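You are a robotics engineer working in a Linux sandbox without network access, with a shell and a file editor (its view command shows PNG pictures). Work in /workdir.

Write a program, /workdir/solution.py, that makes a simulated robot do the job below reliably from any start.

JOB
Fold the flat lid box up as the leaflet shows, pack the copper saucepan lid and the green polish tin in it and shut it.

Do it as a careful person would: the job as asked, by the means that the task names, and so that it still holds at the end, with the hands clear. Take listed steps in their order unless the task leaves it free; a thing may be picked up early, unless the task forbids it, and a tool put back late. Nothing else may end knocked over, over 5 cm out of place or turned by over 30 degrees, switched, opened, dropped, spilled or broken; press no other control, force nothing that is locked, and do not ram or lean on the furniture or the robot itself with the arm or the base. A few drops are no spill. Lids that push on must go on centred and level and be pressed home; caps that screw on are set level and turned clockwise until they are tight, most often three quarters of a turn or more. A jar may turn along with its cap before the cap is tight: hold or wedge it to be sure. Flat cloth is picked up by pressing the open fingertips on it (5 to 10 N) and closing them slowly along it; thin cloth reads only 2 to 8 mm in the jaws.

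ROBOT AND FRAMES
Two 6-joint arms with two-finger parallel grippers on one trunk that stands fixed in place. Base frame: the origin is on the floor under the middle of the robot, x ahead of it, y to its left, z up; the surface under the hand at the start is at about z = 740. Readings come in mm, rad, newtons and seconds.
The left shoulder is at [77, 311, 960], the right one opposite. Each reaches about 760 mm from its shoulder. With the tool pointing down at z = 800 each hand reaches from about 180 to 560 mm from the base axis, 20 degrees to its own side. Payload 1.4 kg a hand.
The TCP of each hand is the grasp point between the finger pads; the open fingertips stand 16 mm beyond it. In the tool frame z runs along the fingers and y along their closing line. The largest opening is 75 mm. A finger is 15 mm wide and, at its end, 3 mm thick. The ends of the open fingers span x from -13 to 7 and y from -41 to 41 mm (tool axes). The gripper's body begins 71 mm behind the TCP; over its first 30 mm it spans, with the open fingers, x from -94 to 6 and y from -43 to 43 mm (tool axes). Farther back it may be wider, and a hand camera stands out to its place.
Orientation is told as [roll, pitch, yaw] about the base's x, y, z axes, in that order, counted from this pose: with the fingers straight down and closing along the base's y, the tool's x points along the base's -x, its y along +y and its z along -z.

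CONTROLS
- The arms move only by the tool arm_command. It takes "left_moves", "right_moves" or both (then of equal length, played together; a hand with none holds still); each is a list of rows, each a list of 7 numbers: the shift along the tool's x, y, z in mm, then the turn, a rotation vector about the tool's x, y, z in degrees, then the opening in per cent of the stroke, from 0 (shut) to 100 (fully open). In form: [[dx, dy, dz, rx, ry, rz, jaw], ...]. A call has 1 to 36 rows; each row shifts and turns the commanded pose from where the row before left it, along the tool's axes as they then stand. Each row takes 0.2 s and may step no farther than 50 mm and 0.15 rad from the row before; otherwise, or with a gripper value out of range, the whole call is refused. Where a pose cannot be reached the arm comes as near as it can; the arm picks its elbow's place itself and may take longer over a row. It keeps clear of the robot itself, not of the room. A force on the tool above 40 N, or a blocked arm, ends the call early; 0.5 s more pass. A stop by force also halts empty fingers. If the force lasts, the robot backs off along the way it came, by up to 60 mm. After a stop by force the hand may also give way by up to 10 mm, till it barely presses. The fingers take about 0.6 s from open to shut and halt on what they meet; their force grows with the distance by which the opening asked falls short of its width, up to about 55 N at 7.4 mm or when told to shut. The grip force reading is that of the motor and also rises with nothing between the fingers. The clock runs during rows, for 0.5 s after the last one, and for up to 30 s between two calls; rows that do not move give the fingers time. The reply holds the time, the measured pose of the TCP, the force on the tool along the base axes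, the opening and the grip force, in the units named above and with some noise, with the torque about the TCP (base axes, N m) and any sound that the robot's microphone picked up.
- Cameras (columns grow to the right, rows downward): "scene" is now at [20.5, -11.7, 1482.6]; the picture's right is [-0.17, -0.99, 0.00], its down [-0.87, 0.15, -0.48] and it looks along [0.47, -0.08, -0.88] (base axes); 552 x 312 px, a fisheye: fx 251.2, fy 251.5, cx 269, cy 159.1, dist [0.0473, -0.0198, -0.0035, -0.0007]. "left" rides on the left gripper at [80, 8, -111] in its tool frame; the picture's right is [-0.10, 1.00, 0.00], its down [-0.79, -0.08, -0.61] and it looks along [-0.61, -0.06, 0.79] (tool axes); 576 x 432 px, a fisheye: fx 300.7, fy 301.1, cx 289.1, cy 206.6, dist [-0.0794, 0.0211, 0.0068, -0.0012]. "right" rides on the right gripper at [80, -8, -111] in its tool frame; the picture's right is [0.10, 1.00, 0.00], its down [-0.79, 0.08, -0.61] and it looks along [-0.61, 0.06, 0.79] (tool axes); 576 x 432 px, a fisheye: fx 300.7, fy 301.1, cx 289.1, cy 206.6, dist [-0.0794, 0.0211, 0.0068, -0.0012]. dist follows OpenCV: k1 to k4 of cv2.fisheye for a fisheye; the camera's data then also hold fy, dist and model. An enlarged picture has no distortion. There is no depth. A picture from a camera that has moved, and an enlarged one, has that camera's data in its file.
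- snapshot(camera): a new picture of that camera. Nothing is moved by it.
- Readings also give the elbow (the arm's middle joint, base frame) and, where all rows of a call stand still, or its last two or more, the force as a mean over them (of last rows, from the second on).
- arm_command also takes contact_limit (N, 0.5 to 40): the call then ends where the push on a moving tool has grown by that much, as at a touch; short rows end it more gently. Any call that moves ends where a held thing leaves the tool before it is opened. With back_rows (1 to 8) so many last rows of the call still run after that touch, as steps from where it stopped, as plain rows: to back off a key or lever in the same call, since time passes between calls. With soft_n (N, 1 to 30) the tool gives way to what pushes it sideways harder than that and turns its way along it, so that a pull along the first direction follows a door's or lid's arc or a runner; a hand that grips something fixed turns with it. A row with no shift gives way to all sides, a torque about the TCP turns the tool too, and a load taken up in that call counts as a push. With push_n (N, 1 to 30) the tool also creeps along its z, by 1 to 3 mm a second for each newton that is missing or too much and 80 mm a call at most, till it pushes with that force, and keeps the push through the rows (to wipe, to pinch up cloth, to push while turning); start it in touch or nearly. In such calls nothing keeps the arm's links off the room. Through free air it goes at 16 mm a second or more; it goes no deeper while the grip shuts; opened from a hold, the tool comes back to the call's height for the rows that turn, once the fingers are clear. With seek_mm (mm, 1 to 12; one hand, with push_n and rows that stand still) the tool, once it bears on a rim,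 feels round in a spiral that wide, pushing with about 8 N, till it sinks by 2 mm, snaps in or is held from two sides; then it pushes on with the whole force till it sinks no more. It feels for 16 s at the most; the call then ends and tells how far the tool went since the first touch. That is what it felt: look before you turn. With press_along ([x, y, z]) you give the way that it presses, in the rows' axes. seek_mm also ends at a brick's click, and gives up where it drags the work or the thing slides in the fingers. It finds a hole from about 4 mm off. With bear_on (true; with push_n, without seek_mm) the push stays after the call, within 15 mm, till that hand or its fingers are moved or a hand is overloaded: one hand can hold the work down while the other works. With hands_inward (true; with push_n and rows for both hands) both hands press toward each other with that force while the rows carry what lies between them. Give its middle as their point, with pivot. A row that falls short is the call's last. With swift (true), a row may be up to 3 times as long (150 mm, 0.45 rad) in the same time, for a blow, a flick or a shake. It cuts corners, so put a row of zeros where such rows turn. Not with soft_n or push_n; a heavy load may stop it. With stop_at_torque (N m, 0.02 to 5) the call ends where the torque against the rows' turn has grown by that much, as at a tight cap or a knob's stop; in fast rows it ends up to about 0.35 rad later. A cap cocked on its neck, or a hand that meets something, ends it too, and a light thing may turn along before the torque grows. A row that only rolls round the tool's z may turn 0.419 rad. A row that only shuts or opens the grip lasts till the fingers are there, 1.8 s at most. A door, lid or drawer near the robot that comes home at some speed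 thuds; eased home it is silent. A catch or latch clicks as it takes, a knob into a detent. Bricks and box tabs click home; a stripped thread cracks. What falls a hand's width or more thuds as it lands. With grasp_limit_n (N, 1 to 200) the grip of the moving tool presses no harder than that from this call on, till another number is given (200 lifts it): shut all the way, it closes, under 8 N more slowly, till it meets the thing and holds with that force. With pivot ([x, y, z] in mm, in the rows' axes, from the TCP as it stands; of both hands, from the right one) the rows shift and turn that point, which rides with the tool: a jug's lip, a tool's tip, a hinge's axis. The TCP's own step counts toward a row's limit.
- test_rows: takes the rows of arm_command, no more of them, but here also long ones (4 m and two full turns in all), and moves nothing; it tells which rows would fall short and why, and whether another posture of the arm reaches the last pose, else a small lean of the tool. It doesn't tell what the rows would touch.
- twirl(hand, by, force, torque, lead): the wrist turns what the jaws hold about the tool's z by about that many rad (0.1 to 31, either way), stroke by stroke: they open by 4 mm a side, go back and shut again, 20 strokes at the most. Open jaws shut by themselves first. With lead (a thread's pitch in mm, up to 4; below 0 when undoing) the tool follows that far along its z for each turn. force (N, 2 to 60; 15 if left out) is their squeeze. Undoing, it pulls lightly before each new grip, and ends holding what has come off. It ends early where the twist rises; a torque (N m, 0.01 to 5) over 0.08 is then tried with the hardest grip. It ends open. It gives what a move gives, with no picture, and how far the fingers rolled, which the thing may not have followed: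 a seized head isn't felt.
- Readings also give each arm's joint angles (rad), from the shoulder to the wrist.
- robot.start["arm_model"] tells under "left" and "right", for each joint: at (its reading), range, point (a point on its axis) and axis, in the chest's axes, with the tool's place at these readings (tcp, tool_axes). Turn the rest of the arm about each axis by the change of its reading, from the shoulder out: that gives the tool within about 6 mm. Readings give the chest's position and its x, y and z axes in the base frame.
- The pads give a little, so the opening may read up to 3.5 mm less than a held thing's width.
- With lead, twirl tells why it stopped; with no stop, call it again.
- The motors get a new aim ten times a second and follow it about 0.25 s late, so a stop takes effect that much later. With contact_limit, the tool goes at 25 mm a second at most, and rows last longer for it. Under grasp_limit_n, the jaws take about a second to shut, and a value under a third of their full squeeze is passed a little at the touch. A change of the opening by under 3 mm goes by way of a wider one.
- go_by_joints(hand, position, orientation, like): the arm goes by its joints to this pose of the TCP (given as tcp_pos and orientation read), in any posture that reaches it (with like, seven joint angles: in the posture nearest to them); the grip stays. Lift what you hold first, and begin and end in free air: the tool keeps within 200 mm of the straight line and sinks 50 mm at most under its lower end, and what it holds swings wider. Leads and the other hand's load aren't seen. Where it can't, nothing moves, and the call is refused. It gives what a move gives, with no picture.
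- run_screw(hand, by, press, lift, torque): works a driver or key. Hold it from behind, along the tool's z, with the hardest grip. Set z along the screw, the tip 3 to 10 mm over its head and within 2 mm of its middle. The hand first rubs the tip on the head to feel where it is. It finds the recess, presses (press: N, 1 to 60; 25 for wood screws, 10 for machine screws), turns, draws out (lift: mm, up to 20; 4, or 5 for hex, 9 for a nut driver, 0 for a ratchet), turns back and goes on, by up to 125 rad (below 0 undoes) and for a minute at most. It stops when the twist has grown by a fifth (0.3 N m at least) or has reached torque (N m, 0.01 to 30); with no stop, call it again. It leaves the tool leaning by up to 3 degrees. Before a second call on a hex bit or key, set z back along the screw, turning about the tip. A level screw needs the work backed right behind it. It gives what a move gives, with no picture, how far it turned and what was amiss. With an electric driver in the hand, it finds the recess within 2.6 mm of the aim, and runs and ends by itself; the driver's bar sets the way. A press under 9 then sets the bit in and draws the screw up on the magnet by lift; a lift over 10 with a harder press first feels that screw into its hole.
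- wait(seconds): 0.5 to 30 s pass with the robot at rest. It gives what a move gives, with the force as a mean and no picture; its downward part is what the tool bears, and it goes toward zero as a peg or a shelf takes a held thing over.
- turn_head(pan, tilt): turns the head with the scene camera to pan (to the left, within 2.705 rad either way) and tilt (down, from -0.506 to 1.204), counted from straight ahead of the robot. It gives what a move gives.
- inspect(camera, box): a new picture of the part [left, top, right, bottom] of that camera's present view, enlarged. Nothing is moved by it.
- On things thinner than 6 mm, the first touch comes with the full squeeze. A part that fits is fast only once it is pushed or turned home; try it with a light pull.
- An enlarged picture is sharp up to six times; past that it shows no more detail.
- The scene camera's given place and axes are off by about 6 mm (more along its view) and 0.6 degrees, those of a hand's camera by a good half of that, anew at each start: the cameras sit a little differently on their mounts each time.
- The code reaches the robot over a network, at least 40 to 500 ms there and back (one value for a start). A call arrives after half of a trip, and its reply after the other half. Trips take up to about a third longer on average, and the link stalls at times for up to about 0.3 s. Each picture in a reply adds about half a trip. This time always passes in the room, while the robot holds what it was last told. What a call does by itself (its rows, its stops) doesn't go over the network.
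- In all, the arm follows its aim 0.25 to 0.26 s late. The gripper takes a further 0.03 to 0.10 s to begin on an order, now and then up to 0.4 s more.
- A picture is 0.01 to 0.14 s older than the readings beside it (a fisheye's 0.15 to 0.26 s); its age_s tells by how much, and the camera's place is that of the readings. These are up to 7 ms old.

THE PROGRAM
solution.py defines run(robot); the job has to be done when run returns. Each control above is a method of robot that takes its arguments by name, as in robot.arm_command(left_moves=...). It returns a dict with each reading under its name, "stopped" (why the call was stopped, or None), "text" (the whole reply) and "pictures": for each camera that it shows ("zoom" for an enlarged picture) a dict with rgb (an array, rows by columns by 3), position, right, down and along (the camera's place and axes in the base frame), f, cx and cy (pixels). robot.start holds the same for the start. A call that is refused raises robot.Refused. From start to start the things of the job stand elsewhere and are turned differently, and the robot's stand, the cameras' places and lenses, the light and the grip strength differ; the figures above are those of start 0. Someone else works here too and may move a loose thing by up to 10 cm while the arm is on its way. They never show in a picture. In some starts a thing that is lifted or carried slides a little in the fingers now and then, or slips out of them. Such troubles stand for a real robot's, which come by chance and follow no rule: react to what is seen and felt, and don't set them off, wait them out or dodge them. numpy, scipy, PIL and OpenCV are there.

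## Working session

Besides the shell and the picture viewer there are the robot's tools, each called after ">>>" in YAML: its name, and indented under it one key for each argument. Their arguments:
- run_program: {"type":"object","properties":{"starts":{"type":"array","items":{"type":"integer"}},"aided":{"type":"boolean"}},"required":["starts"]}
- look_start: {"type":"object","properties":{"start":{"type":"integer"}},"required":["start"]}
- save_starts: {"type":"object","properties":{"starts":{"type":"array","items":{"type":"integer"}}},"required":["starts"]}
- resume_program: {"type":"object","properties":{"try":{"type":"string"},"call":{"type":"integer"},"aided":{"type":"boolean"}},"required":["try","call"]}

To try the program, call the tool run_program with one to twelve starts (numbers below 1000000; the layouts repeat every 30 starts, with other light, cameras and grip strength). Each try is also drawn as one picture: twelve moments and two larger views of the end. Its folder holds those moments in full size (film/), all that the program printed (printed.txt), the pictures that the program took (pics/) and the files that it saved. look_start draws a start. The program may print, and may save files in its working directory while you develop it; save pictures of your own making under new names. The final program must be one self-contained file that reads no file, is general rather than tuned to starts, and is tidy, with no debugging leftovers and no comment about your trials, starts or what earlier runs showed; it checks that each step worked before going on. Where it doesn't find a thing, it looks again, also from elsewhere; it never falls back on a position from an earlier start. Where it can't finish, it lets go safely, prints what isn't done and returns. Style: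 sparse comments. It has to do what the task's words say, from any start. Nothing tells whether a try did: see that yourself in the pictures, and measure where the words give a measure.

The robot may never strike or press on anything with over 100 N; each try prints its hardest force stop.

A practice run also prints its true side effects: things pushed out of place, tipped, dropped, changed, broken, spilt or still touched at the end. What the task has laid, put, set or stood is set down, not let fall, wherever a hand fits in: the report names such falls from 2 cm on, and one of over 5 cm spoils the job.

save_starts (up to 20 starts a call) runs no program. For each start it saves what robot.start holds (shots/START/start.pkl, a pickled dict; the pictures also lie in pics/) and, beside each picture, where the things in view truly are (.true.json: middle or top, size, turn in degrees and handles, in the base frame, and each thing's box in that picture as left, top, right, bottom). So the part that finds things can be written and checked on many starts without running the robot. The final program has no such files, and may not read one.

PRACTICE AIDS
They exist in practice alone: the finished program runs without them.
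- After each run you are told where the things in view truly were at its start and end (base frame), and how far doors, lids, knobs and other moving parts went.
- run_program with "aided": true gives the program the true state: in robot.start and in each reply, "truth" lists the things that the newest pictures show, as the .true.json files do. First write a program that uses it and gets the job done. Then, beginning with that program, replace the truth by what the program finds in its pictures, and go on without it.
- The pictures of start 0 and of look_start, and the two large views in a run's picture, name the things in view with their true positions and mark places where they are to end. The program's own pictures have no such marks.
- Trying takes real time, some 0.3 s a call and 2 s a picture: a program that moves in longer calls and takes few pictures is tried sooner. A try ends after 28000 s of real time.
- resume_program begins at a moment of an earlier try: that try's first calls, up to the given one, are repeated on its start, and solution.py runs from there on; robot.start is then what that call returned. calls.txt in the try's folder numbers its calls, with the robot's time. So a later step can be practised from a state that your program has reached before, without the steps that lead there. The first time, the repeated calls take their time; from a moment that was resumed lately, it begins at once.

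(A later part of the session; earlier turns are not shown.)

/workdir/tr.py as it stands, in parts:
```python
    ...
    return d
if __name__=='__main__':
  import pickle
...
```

>>> run_program:
  starts: [0]
  aided: true

```text
start 0: the program ran to its end; ended at 6 s after 11 calls; force stops 0; side effects: none; picture: runs/003_start0/film.png
truly, at the start (base frame, mm): flat lid box middle [452.0, -106.0, 741.0], turned 11.0 degrees; copper saucepan lid middle [599.0, 430.0, 755.0], turned -57.0 degrees; flat lid box inside top [452.0, -104.0, 743.0], turned 11.0 degrees; green polish tin middle [643.0, -286.0, 749.0], turned -33.0 degrees; flat lid box left front ear middle [348.0, -242.0, 741.0], turned to -0.0 degrees (shut 90.0, open 0.0); flat lid box left side middle [325.0, -132.0, 741.0], turned to 0.0 degrees (shut 90.0, open 0.0); flat lid box front wall middle [475.0, -218.0, 741.0], turned to -0.0 degrees (shut 90.0, open 0.0); flat lid box wall top middle [481.0, -248.0, 741.0], turned to -0.0 degrees (shut 90.0, open 0.0); flat lid box inner wall middle [487.0, -278.0, 741.0], turned to -0.0 degrees (shut 90.0, open 0.0); flat lid box left back ear middle [303.0, -21.0, 741.0], turned to 0.0 degrees (shut 90.0, open 0.0); flat lid box back wall middle [429.0, 6.0, 741.0], turned to -0.0 degrees (shut 90.0, open 0.0); flat lid box right front ear middle [601.0, -191.0, 741.0], turned to -0.0 degrees (shut 90.0, open 0.0); flat lid box right side middle [579.0, -80.0, 741.0], turned to 0.0 degrees (shut 90.0, open 0.0); flat lid box lid flap middle [387.0, 215.0, 741.0], turned to 0.0 degrees (shut 90.0, open 0.0); flat lid box left lid wing middle [291.0, 93.0, 741.0], turned to 0.0 degrees (shut 90.0, open 0.0); flat lid box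 right back ear middle [556.0, 30.0, 741.0], turned to 0.0 degrees (shut 90.0, open 0.0)
truly, at the end (base frame, mm): flat lid box middle [452.0, -106.0, 741.0], turned 11.0 degrees; copper saucepan lid middle [599.0, 430.0, 755.0], turned -57.0 degrees; flat lid box inside top [452.0, -104.0, 743.0], turned 11.0 degrees; green polish tin middle [643.0, -286.0, 749.0], turned -33.0 degrees; flat lid box lid flap middle [387.0, 215.0, 741.0], turned to 0.0 degrees (shut 90.0, open 0.0); flat lid box left front ear middle [348.0, -242.0, 741.0], turned to -0.0 degrees (shut 90.0, open 0.0); flat lid box lid middle [408.0, 113.0, 741.0], turned to 0.0 degrees (shut 90.0, open 0.0)
truly, parts that move: flat lid box left front ear turns from 90 (shut) to 0 (open) degrees: -0 at the start, -0 to -0 on the way, -0 at the end; flat lid box left side turns from 90 (shut) to 0 (open) degrees: 0 at the start, 0 to 0 on the way, 0 at the end; flat lid box front wall turns from 90 (shut) to 0 (open) degrees: -0 at the start, -0 to -0 on the way, -0 at the end; flat lid box wall top turns from 90 (shut) to 0 (open) degrees: -0 at the start, -0 to -0 on the way, -0 at the end; flat lid box inner wall turns from 90 (shut) to 0 (open) degrees: -0 at the start, -0 to -0 on the way, -0 at the end; flat lid box left back ear turns from 90 (shut) to 0 (open) degrees: 0 at the start, 0 to 0 on the way, 0 at the end; flat lid box back wall turns from 90 (shut) to 0 (open) degrees: -0 at the start, -0 to -0 on the way, -0 at the end; flat lid box right front ear turns from 90 (shut) to 0 (open) degrees: -0 at the start, -0 to -0 on the way, -0 at the end
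time: 2.9
left_tcp_pos: [341.6, 506.5, 952.3]
left_orientation: [0.011, -0.001, 0.003]
left_ft_force: [-1.7, -0.7, -0.4]
left_moment: [0.0, 0.02, -0.01]
left_opening: 75.0
left_gripper_force: 0.0
left_joint angles: [-0.562, 0.436, 0.0, 1.4, 1.297, 1.58, -0.559]
left_elbow: [171.0, 370.1, 1198.8]
right_tcp_pos: [249.8, -561.5, 1000.0]
right_orientation: [-0.007, -0.002, -0.604]
right_ft_force: [1.7, -1.6, 1.0]
right_moment: [-0.03, 0.0, -0.03]
right_opening: 75.0
right_gripper_force: 0.1
right_joint angles: [-0.901, 0.365, 0.0, 1.312, 1.461, 1.576, -0.297]
right_elbow: [131.2, -388.8, 1206.9]
chest position: [0.0, 0.0, 960.0]
chest axes: [[1.0, 0.0, 0.0], [0.0, 1.0, 0.0], [0.0, 0.0, 1.0]]
head pan, tilt: [0.0, 0.852]
[{"name": "flat lid box", "centre": [452.0, -106.0, 741.0], "size": [203.0, 173.0, 3.0], "yaw": 11.0, "tilt": 0, "foot_top_z": [740.0, 743.0]}, {"name": "copper saucepan lid", "centre": [599.0, 430.0, 755.0], "size": [110.0, 107.0, 30.0], "yaw": -57.0, "tilt": 0, "foot_top_z": [740.0, 770.0]}, {"name": "flat lid box inside", "top": [452.0, -104.0, 743.0], "size": [176.0, 136.0], "yaw": 11.0}, {"name": "green polish tin", "centre": [643.0, -286.0, 749.0], "size": [48.0, 48.0, 18.0], "yaw": -33.0, "tilt": 0, "foot_top_z": [740.0, 758.0]}, {"name": "flat lid box lid flap", "centre": [387.0, 215.0, 741.0], "handles": [[384.0, 231.0, 741.0]], "moves": "turns", "axis": [0.98, 0.2, 0.0], "pivot": [391.0, 193.0, 741.0], "now": 0.0, "shut_open": [90.0, 0.0]}, {"name": "flat lid box left front ear", "centre": [348.0, -242.0, 741.0], "handles": [[363.0, -262.0, 741.0]], "moves": "turns", "axis": [-0.98, -0.2, 0.0], "pivot": [341.0, -213.0, 741.0], "now": -0.0, "shut_open": [90.0, 0.0]}, {"name": "flat lid box lid", "centre": [408.0, 113.0, 741.0], "moves": "turns", "axis":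 [0.98, 0.2, 0.0], "pivot": [424.0, 33.0, 741.0], "now": 0.0, "shut_open": [90.0, 0.0]}]
dict_keys(['stopped', 'text', 'taken', 'truth', 'pictures'])
3.19 times; it has an f, cx and cy of its own (552, 552, 3)
6.51 times; it has an f, cx and cy of its own (552, 552, 3)
6.49 times; it has an f, cx and cy of its own (552, 552, 3)
6.68 times; it has an f, cx and cy of its own (552, 552, 3)
6.67 times; it has an f, cx and cy of its own (552, 552, 3)
2.15 times; it has an f, cx and cy of its own (552, 552, 3)
4.08 times; it has an f, cx and cy of its own (552, 552, 3)
4.54 times; it has an f, cx and cy of its own (552, 552, 3)
```

```bash
cd /workdir; ls -R runs/003_start0; cat runs/003_start0/calls.txt; python3 -c "
import cv2,numpy as np,glob
fs=sorted(glob.glob('runs/003_start0/pics/*zoom*.png'))
ims=[cv2.imread(f) for f in fs]
cv2.imwrite('pics/a.png',np.vstack([np.hstack(ims[1:3]),np.hstack(ims[3:5])]))
cv2.imwrite('pics/b.png',np.vstack([np.hstack([ims[0],ims[5]]),np.hstack(ims[6:8])]))
"
```

```text
runs/003_start0:
calls.txt
film
film.png
pics
printed.txt
solution.py

runs/003_start0/film:
00_0s.png
01_0s.png
02_0s.png
03_3s.png
04_3s.png
05_3s.png
06_3s.png
07_3s.png
08_3s.png
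09_6s.png
10_6s.png
11_6s.png

runs/003_start0/pics:
000_left.json
000_left.png
000_right.json
000_right.png
000_scene.json
000_scene.png
003_scene.json
003_scene.png
004_zoom.json
004_zoom.png
005_zoom.json
005_zoom.png
006_zoom.json
006_zoom.png
007_zoom.json
007_zoom.png
008_zoom.json
008_zoom.png
009_zoom.json
009_zoom.png
010_zoom.json
010_zoom.png
011_zoom.json
011_zoom.png
1 1.6 s go_by_joints
2 2.9 s turn_head
3 3.1 s snapshot
4 3.4 s inspect
5 3.7 s inspect
6 4.0 s inspect
7 4.3 s inspect
8 4.5 s inspect
9 4.9 s inspect
10 5.2 s inspect
11 5.5 s inspect
```

View /workdir/pics/b.png

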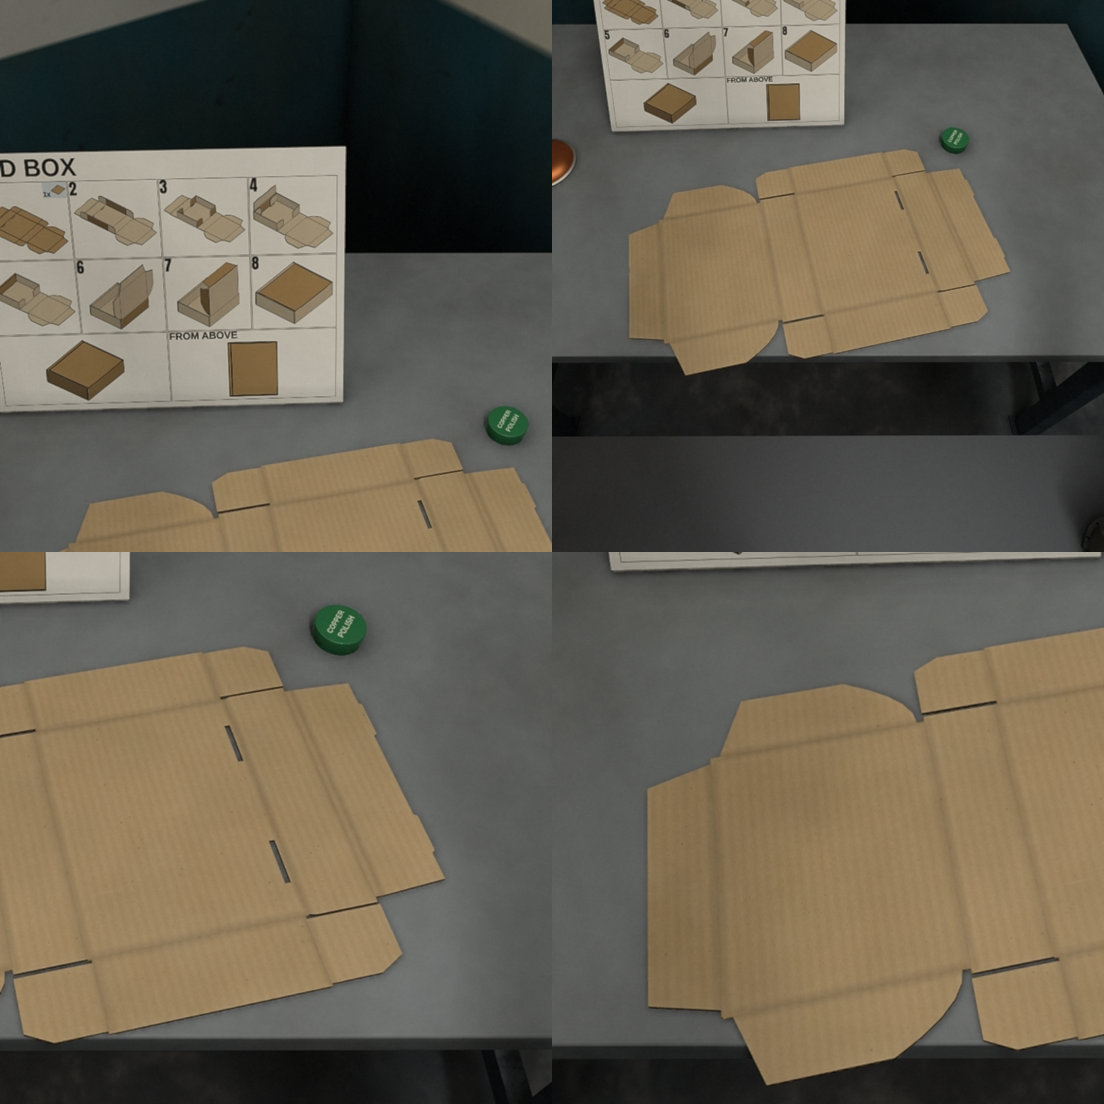

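View /workdir/runs/003_start0/film.png

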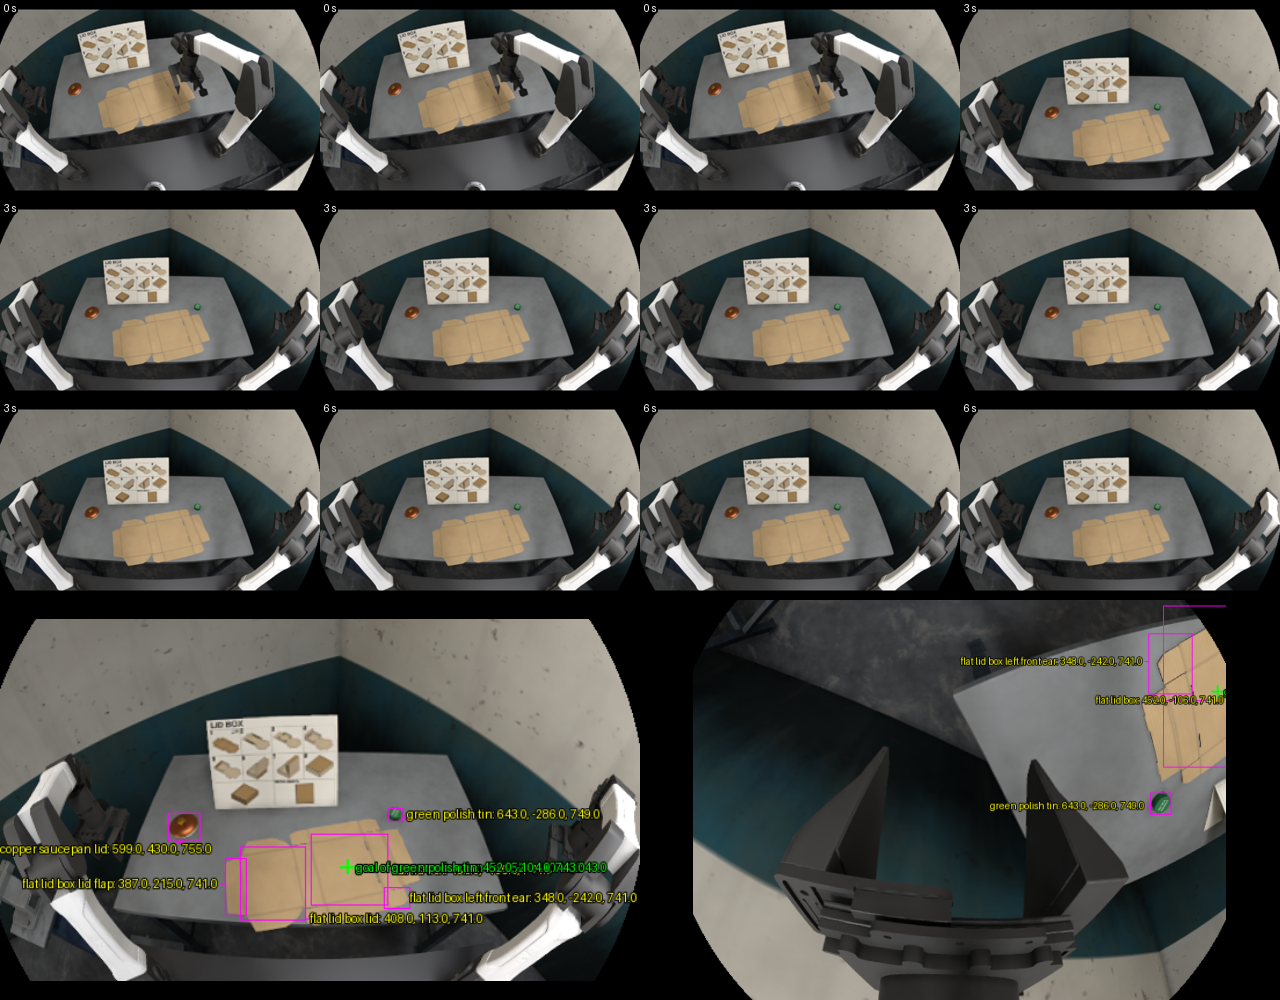

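```bash
cd /workdir; cat > solution.py <<'E'
import numpy as np, json, pickle, cv2
def proj(p, P):
    d=np.asarray(P,float)-p['position']
    v=np.array([d@p['right'],d@p['down'],d@p['along']])
    r=np.hypot(v[0],v[1]); th=np.arctan2(r,v[2]); k=p['dist']
    t=th*(1+k[0]*th**2+k[1]*th**4+k[2]*th**6+k[3]*th**8)
    return np.array([p['cx']+p['f']*t*v[0]/r,p['cy']+p['fy']*t*v[1]/r])
def run(robot):
    r = robot.go_by_joints(hand='right', position=[250,-560,1000], orientation=[0,0,-0.6])
    r = robot.turn_head(pan=0.0, tilt=0.85)
    for y in (103,126):
      for x in (194,221,248,275):
        r = robot.inspect(camera='scene', box=[x-18,y-16,x+18,y+20])
    r = robot.go_by_joints(hand='right', position=[560,0,900], orientation=[0,-0.7,0.3])
    r = robot.snapshot(camera='right')
    r = robot.inspect(camera='right', box=[100,0,500,400])
    r = robot.snapshot(camera='scene'); p=r['pictures']['scene']
    for o,j in (([0,0,1.57],0),([0,0,0],0),([1.57,0,0],100),([1.2,0,0],0),([0,-1.2,1.57],0),([0,-1.2,1.57],100)):
        try:
            r = robot.go_by_joints(hand='right', position=[400,-60,950], orientation=o)
        except robot.Refused as e:
            print(e); continue
        r = robot.arm_command(right_moves=[[0,0,0,0,0,0,j]])
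        print(r['text'], r['pictures'].keys(), r.keys())
        u=proj(p,[400,-100,980])
        r = robot.inspect(camera='scene', box=[int(u[0]-55),int(u[1]-55),int(u[0]+55),int(u[1]+55)])
E
```

```text
(no output)
```

>>> run_program:
  starts: [0]
  aided: true

```text
start 0: the program ran to its end; ended at 25 s after 32 calls; force stops 0; side effects: none; picture: runs/004_start0/film.png
truly, at the start (base frame, mm): flat lid box middle [452.0, -106.0, 741.0], turned 11.0 degrees; copper saucepan lid middle [599.0, 430.0, 755.0], turned -57.0 degrees; flat lid box inside top [452.0, -104.0, 743.0], turned 11.0 degrees; green polish tin middle [643.0, -286.0, 749.0], turned -33.0 degrees; flat lid box left front ear middle [348.0, -242.0, 741.0], turned to -0.0 degrees (shut 90.0, open 0.0); flat lid box left side middle [325.0, -132.0, 741.0], turned to 0.0 degrees (shut 90.0, open 0.0); flat lid box front wall middle [475.0, -218.0, 741.0], turned to -0.0 degrees (shut 90.0, open 0.0); flat lid box wall top middle [481.0, -248.0, 741.0], turned to -0.0 degrees (shut 90.0, open 0.0); flat lid box inner wall middle [487.0, -278.0, 741.0], turned to -0.0 degrees (shut 90.0, open 0.0); flat lid box left back ear middle [303.0, -21.0, 741.0], turned to 0.0 degrees (shut 90.0, open 0.0); flat lid box back wall middle [429.0, 6.0, 741.0], turned to -0.0 degrees (shut 90.0, open 0.0); flat lid box right front ear middle [601.0, -191.0, 741.0], turned to -0.0 degrees (shut 90.0, open 0.0); flat lid box right side middle [579.0, -80.0, 741.0], turned to 0.0 degrees (shut 90.0, open 0.0); flat lid box lid flap middle [387.0, 215.0, 741.0], turned to 0.0 degrees (shut 90.0, open 0.0); flat lid box left lid wing middle [291.0, 93.0, 741.0], turned to 0.0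 degrees (shut 90.0, open 0.0); flat lid box right back ear middle [556.0, 30.0, 741.0], turned to 0.0 degrees (shut 90.0, open 0.0)
truly, at the end (base frame, mm): flat lid box middle [452.0, -106.0, 741.0], turned 11.0 degrees; copper saucepan lid middle [599.0, 430.0, 755.0], turned -57.0 degrees; flat lid box inside top [452.0, -104.0, 743.0], turned 11.0 degrees; green polish tin middle [643.0, -286.0, 749.0], turned -33.0 degrees; flat lid box back wall middle [429.0, 6.0, 741.0], turned to -0.0 degrees (shut 90.0, open 0.0); flat lid box left back ear middle [303.0, -21.0, 741.0], turned to 0.0 degrees (shut 90.0, open 0.0); flat lid box left side middle [325.0, -132.0, 741.0], turned to 0.0 degrees (shut 90.0, open 0.0); flat lid box lid middle [408.0, 113.0, 741.0], turned to 0.0 degrees (shut 90.0, open 0.0); flat lid box front wall middle [475.0, -218.0, 741.0], turned to -0.0 degrees (shut 90.0, open 0.0); flat lid box right back ear middle [556.0, 30.0, 741.0], turned to 0.0 degrees (shut 90.0, open 0.0); flat lid box right side middle [579.0, -80.0, 741.0], turned to 0.0 degrees (shut 90.0, open 0.0); flat lid box left lid wing middle [291.0, 93.0, 741.0], turned to 0.0 degrees (shut 90.0, open 0.0); flat lid box left front ear middle [348.0, -242.0, 741.0], turned to -0.0 degrees (shut 90.0, open 0.0); flat lid box wall top middle [481.0, -248.0, 741.0], turned to -0.0 degrees (shut 90.0, open 0.0); flat lid box right lid wing middle [523.0, 140.0, 741.0], turned to 0.0 degrees (shut 90.0, open 0.0); flat lid box inner wall middle [487.0, -278.0, 741.0], turned to -0.0 degrees (shut 90.0, open 0.0)
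truly, parts that move: flat lid box left front ear turns from 90 (shut) to 0 (open) degrees: -0 at the start, -0 to -0 on the way, -0 at the end; flat lid box left side turns from 90 (shut) to 0 (open) degrees: 0 at the start, 0 to 0 on the way, 0 at the end; flat lid box front wall turns from 90 (shut) to 0 (open) degrees: -0 at the start, -0 to -0 on the way, -0 at the end; flat lid box wall top turns from 90 (shut) to 0 (open) degrees: -0 at the start, -0 to -0 on the way, -0 at the end; flat lid box inner wall turns from 90 (shut) to 0 (open) degrees: -0 at the start, -0 to -0 on the way, -0 at the end; flat lid box left back ear turns from 90 (shut) to 0 (open) degrees: 0 at the start, 0 to 0 on the way, 0 at the end; flat lid box back wall turns from 90 (shut) to 0 (open) degrees: -0 at the start, -0 to -0 on the way, -0 at the end; flat lid box right front ear turns from 90 (shut) to 0 (open) degrees: -0 at the start, -0 to -0 on the way, -0 at the end
0.0
left_joint angles: [-0.562, 0.436, 0.0, 1.4, 1.297, 1.58, -0.559]
left_elbow: [171.0, 370.1, 1198.8]
right_tcp_pos: [399.2, -60.2, 949.1]
right_orientation: [0.027, -1.204, 1.548]
right_ft_force: [0.7, -0.2, -1.5]
right_mean force: [0.43, 0.66, -1.89]
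right_moment: [0.03, 0.01, 0.0]
right_opening: 0.0
right_gripper_force: 42.2
right_joint angles: [0.286, 0.241, 0.0, 2.007, 0.265, 0.457, -0.881]
right_elbow: [140.0, -275.9, 1216.1]
right joints allow a turn about the tool's z of: [2.967, -1.047]
chest position: [0.0, 0.0, 960.0]
chest axes: [[1.0, 0.0, 0.0], [0.0, 1.0, 0.0], [0.0, 0.0, 1.0]]
head pan, tilt: [0.0, 0.852] dict_keys([]) dict_keys(['stopped', 'text', 'time', 'left_tcp_pos', 'left_orientation', 'left_ft_force', 'left_mean force', 'left_moment', 'left_opening', 'left_gripper_force', 'left_joint angles', 'left_elbow', 'right_tcp_pos', 'right_orientation', 'right_ft_force', 'right_mean force', 'right_moment', 'right_opening', 'right_gripper_force', 'right_joint angles', 'right_elbow', "right joints allow a turn about the tool's z of", 'chest position', 'chest axes', 'head pan, tilt', 'truth', 'pictures'])
time: 24.7
left_tcp_pos: [341.8, 506.5, 952.3]
left_orientation: [0.011, -0.001, 0.003]
left_ft_force: [-1.0, 0.6, 0.6]
left_mean force: [-0.25, -0.23, -0.06]
left_moment: [-0.01, -0.01, 0.0]
left_opening: 75.0
left_gripper_force: 0.0
left_joint angles: [-0.562, 0.436, 0.0, 1.4, 1.297, 1.58, -0.559]
left_elbow: [171.0, 370.1, 1198.8]
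right_tcp_pos: [399.2, -60.4, 948.7]
right_orientation: [0.019, -1.201, 1.554]
right_ft_force: [4.0, -0.5, 0.5]
right_mean force: [2.86, -0.11, -0.8]
right_moment: [0.0, 0.02, 0.04]
right_opening: 75.0
right_gripper_force: 0.0
right_joint angles: [0.288, 0.239, 0.0, 2.007, 0.269, 0.463, -0.885]
right_elbow: [139.0, -276.0, 1216.0]
right joints allow a turn about the tool's z of: [2.967, -1.047]
chest position: [0.0, 0.0, 960.0]
chest axes: [[1.0, 0.0, 0.0], [0.0, 1.0, 0.0], [0.0, 0.0, 1.0]]
head pan, tilt: [0.0, 0.852] dict_keys([]) dict_keys(['stopped', 'text', 'time', 'left_tcp_pos', 'left_orientation', 'left_ft_force', 'left_mean force', 'left_moment', 'left_opening', 'left_gripper_force', 'left_joint angles', 'left_elbow', 'right_tcp_pos', 'right_orientation', 'right_ft_force', 'right_mean force', 'right_moment', 'right_opening', 'right_gripper_force', 'right_joint angles', 'right_elbow', "right joints allow a turn about the tool's z of", 'chest position', 'chest axes', 'head pan, tilt', 'truth', 'pictures'])
```

```bash
cd /workdir; ls runs/004_start0/pics/*.png; cat > mont.py <<'E'
import sys,cv2,numpy as np
def mont(fs,out,cols=3,w=None):
    ims=[cv2.imread(f) if isinstance(f,str) else f for f in fs]
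    W=w or max(i.shape[1] for i in ims)
    ims=[cv2.resize(i,(W,int(i.shape[0]*W/i.shape[1])),interpolation=cv2.INTER_AREA) for i in ims]
    H=max(i.shape[0] for i in ims)
    o=np.zeros((H*((len(ims)+cols-1)//cols),W*cols,3),np.uint8)
    for k,i in enumerate(ims):
        if isinstance(fs[k],str): cv2.putText(i,fs[k].split('/')[-1][:-4],(4,14),0,0.5,(0,255,255),1)
        o[k//cols*H:k//cols*H+i.shape[0],k%cols*W:k%cols*W+W]=i
    cv2.imwrite(out,o)
if __name__=='__main__':
    mont(sys.argv[4:],sys.argv[1],int(sys.argv[2]),int(sys.argv[3]) or None)
E
fs=(runs/004_start0/pics/*zoom.png); python3 mont.py pics/a.png 4 420 ${fs[@]:0:8}; python3 mont.py pics/b.png 3 0 ${fs[@]:8} runs/004_start0/pics/012_right.png; grep -E "right_(tcp|ori|joint)|allow|reach" runs/004_start0/printed.txt
```

```text
runs/004_start0/pics/000_left.png
runs/004_start0/pics/000_right.png
runs/004_start0/pics/000_scene.png
runs/004_start0/pics/003_zoom.png
runs/004_start0/pics/004_zoom.png
runs/004_start0/pics/005_zoom.png
runs/004_start0/pics/006_zoom.png
runs/004_start0/pics/007_zoom.png
runs/004_start0/pics/008_zoom.png
runs/004_start0/pics/009_zoom.png
runs/004_start0/pics/010_zoom.png
runs/004_start0/pics/013_right.png
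runs/004_start0/pics/014_zoom.png
runs/004_start0/pics/015_scene.png
runs/004_start0/pics/018_zoom.png
runs/004_start0/pics/022_zoom.png
runs/004_start0/pics/025_zoom.png
runs/004_start0/pics/029_zoom.png
runs/004_start0/pics/032_zoom.png
runs/004_start0/pics/036_zoom.png
right_tcp_pos: [400.0, -59.9, 949.6]
right_orientation: [0.0, 0.0, 1.569]
right_joint angles: [0.696, 0.714, 0.0, 0.979, 1.45, 1.571, -0.873]
right joints allow a turn about the tool's z of: [2.967, -1.047]
head pan, tilt: [0.0, 0.852] dict_keys([]) dict_keys(['stopped', 'text', 'time', 'left_tcp_pos', 'left_orientation', 'left_ft_force', 'left_mean force', 'left_moment', 'left_opening', 'left_gripper_force', 'left_joint angles', 'left_elbow', 'right_tcp_pos', 'right_orientation', 'right_ft_force', 'right_mean force', 'right_moment', 'right_opening', 'right_gripper_force', 'right_joint angles', 'right_elbow', "right joints allow a turn about the tool's z of", 'chest position', 'chest axes', 'head pan, tilt', 'truth', 'pictures'])
right_tcp_pos: [400.2, -60.5, 949.7]
right_orientation: [-0.002, 0.002, 0.004]
right_joint angles: [0.557, 0.773, 0.0, 0.873, 1.496, 1.571, 0.553]
right joints allow a turn about the tool's z of: [1.396, -2.618]
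head pan, tilt: [0.0, 0.852] dict_keys([]) dict_keys(['stopped', 'text', 'time', 'left_tcp_pos', 'left_orientation', 'left_ft_force', 'left_mean force', 'left_moment', 'left_opening', 'left_gripper_force', 'left_joint angles', 'left_elbow', 'right_tcp_pos', 'right_orientation', 'right_ft_force', 'right_mean force', 'right_moment', 'right_opening', 'right_gripper_force', 'right_joint angles', 'right_elbow', "right joints allow a turn about the tool's z of", 'chest position', 'chest axes', 'head pan, tilt', 'truth', 'pictures'])
right_tcp_pos: [400.0, -60.3, 949.0]
right_orientation: [1.567, 0.006, -0.002]
right_joint angles: [0.188, 0.675, 0.0, 2.157, -1.246, 0.192, 1.56]
right joints allow a turn about the tool's z of: [0.524, -3.491]
head pan, tilt: [0.0, 0.852] dict_keys([]) dict_keys(['stopped', 'text', 'time', 'left_tcp_pos', 'left_orientation', 'left_ft_force', 'left_mean force', 'left_moment', 'left_opening', 'left_gripper_force', 'left_joint angles', 'left_elbow', 'right_tcp_pos', 'right_orientation', 'right_ft_force', 'right_mean force', 'right_moment', 'right_opening', 'right_gripper_force', 'right_joint angles', 'right_elbow', "right joints allow a turn about the tool's z of", 'chest position', 'chest axes', 'head pan, tilt', 'truth', 'pictures'])
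right_tcp_pos: [399.7, -60.0, 949.3]
right_orientation: [1.203, 0.005, 0.0]
right_joint angles: [0.218, 0.459, 0.0, 1.861, 0.314, 0.424, 0.553]
right joints allow a turn about the tool's z of: [1.396, -2.618]
head pan, tilt: [0.0, 0.852] dict_keys([]) dict_keys(['stopped', 'text', 'time', 'left_tcp_pos', 'left_orientation', 'left_ft_force', 'left_mean force', 'left_moment', 'left_opening', 'left_gripper_force', 'left_joint angles', 'left_elbow', 'right_tcp_pos', 'right_orientation', 'right_ft_force', 'right_mean force', 'right_moment', 'right_opening', 'right_gripper_force', 'right_joint angles', 'right_elbow', "right joints allow a turn about the tool's z of", 'chest position', 'chest axes', 'head pan, tilt', 'truth', 'pictures'])
right_tcp_pos: [399.2, -60.2, 949.1]
right_orientation: [0.027, -1.204, 1.548]
right_joint angles: [0.286, 0.241, 0.0, 2.007, 0.265, 0.457, -0.881]
right joints allow a turn about the tool's z of: [2.967, -1.047]
head pan, tilt: [0.0, 0.852] dict_keys([]) dict_keys(['stopped', 'text', 'time', 'left_tcp_pos', 'left_orientation', 'left_ft_force', 'left_mean force', 'left_moment', 'left_opening', 'left_gripper_force', 'left_joint angles', 'left_elbow', 'right_tcp_pos', 'right_orientation', 'right_ft_force', 'right_mean force', 'right_moment', 'right_opening', 'right_gripper_force', 'right_joint angles', 'right_elbow', "right joints allow a turn about the tool's z of", 'chest position', 'chest axes', 'head pan, tilt', 'truth', 'pictures'])
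right_tcp_pos: [399.2, -60.4, 948.7]
right_orientation: [0.019, -1.201, 1.554]
right_joint angles: [0.288, 0.239, 0.0, 2.007, 0.269, 0.463, -0.885]
right joints allow a turn about the tool's z of: [2.967, -1.047]
head pan, tilt: [0.0, 0.852] dict_keys([]) dict_keys(['stopped', 'text', 'time', 'left_tcp_pos', 'left_orientation', 'left_ft_force', 'left_mean force', 'left_moment', 'left_opening', 'left_gripper_force', 'left_joint angles', 'left_elbow', 'right_tcp_pos', 'right_orientation', 'right_ft_force', 'right_mean force', 'right_moment', 'right_opening', 'right_gripper_force', 'right_joint angles', 'right_elbow', "right joints allow a turn about the tool's z of", 'chest position', 'chest axes', 'head pan, tilt', 'truth', 'pictures'])[ WARN:0@0.077] global loadsave.cpp:275 findDecoder imread_('runs/004_start0/pics/012_right.png'): can't open/read file: check file path/integrity
Traceback (most recent call last):
  File "/workdir/mont.py", line 13, in <module>
    mont(sys.argv[4:],sys.argv[1],int(sys.argv[2]),int(sys.argv[3]) or None)
    ~~~~^^^^^^^^^^^^^^^^^^^^^^^^^^^^^^^^^^^^^^^^^^^^^^^^^^^^^^^^^^^^^^^^^^^^
  File "/workdir/mont.py", line 4, in mont
    W=w or max(i.shape[1] for i in ims)
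           ~~~^^^^^^^^^^^^^^^^^^^^^^^^^
  File "/workdir/mont.py", line 4, in <genexpr>
    W=w or max(i.shape[1] for i in ims)
               ^^^^^^^
AttributeError: 'NoneType' object has no attribute 'shape'
```

View /workdir/pics/a.png

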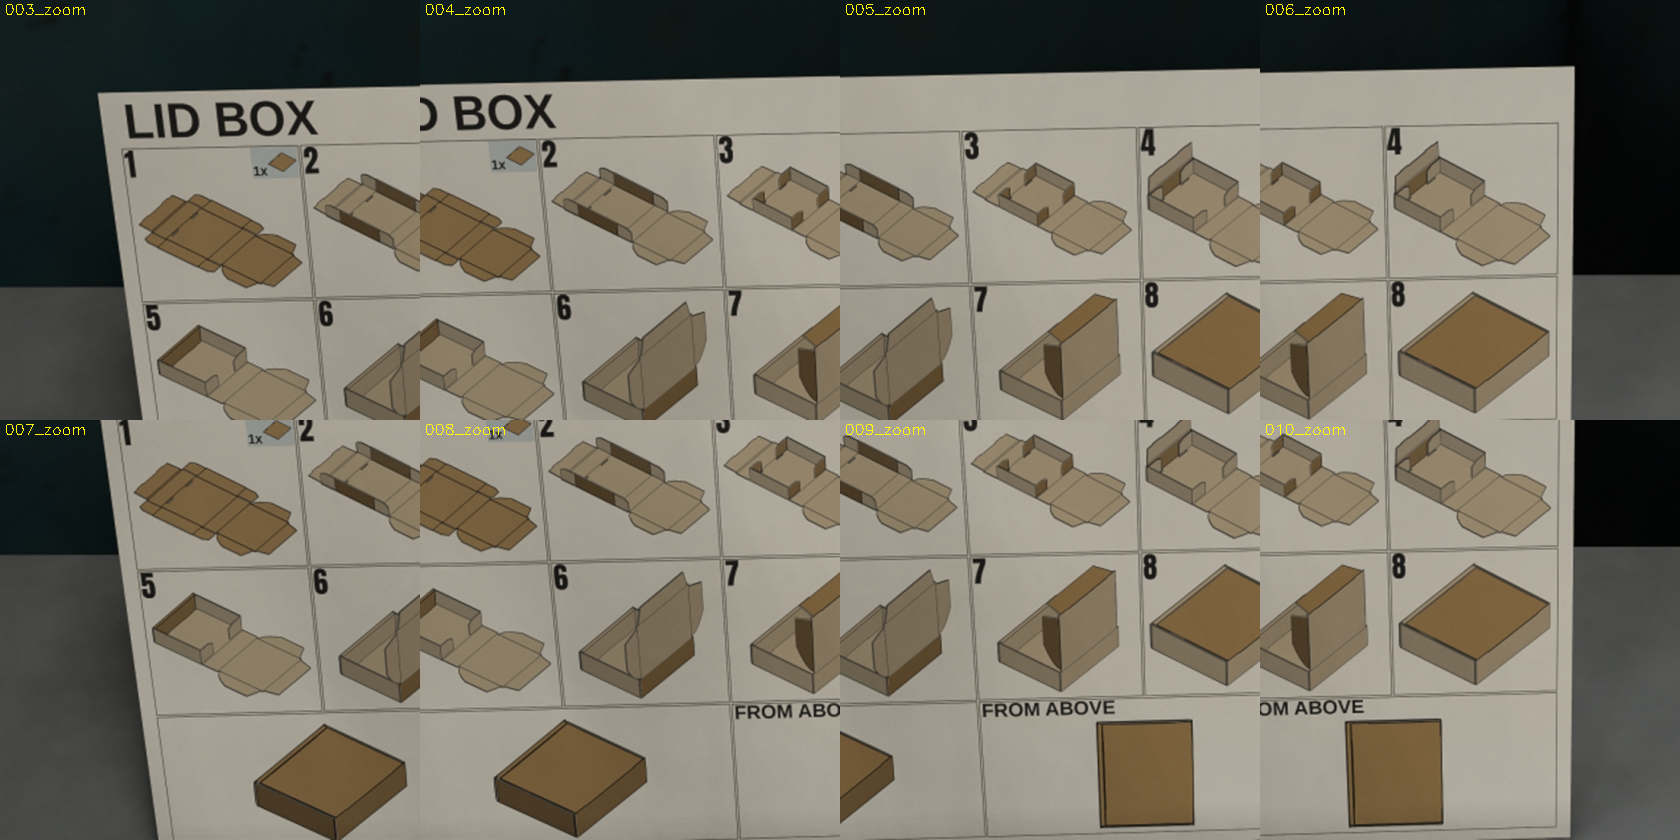

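View /workdir/pics/b.png

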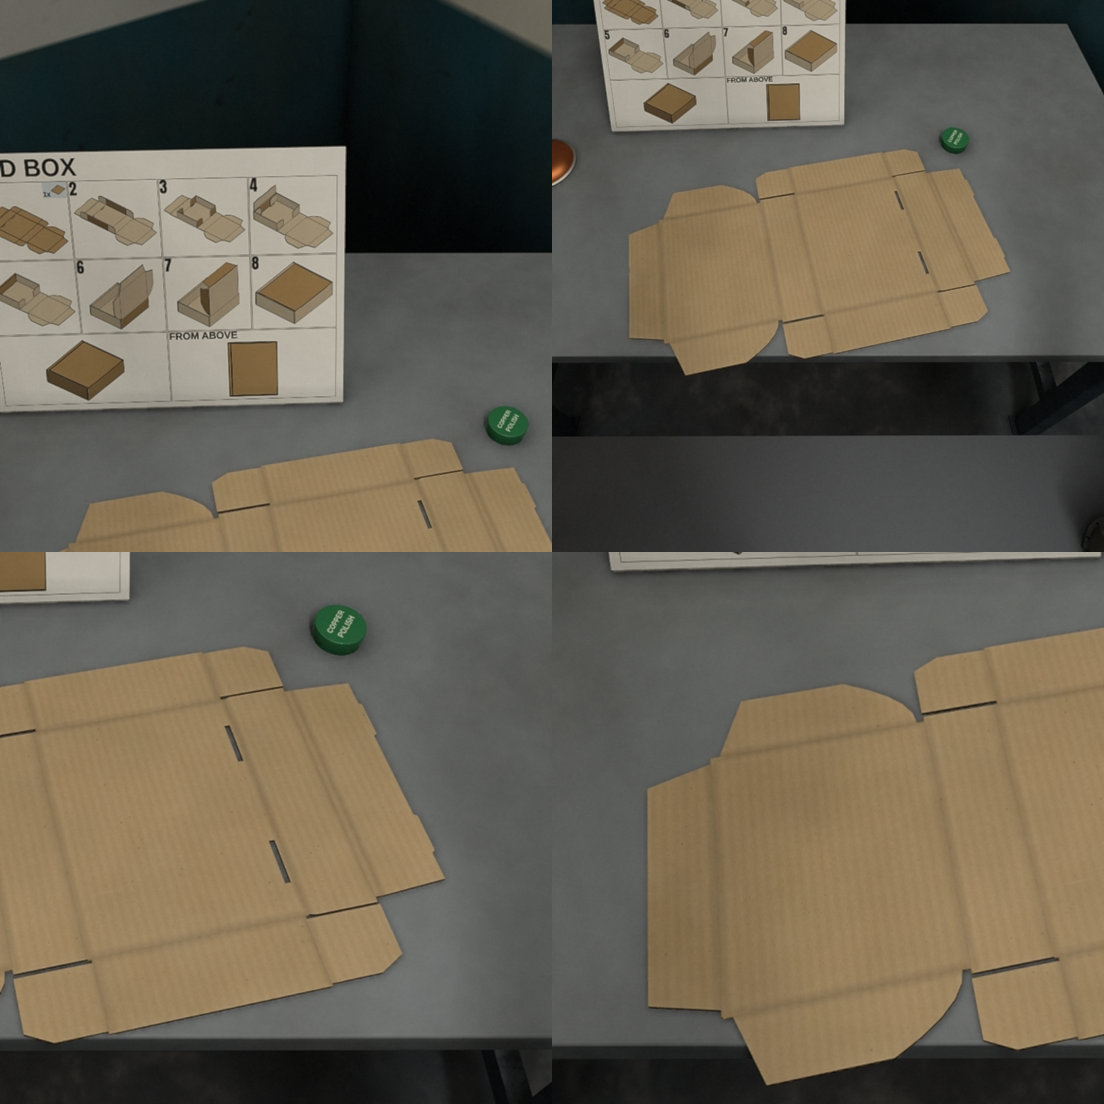

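```bash
cd /workdir; fs=(runs/004_start0/pics/*zoom.png); python3 mont.py pics/b.png 3 0 ${fs[@]:8} runs/004_start0/pics/013_right.png
```

```text
(no output)
```

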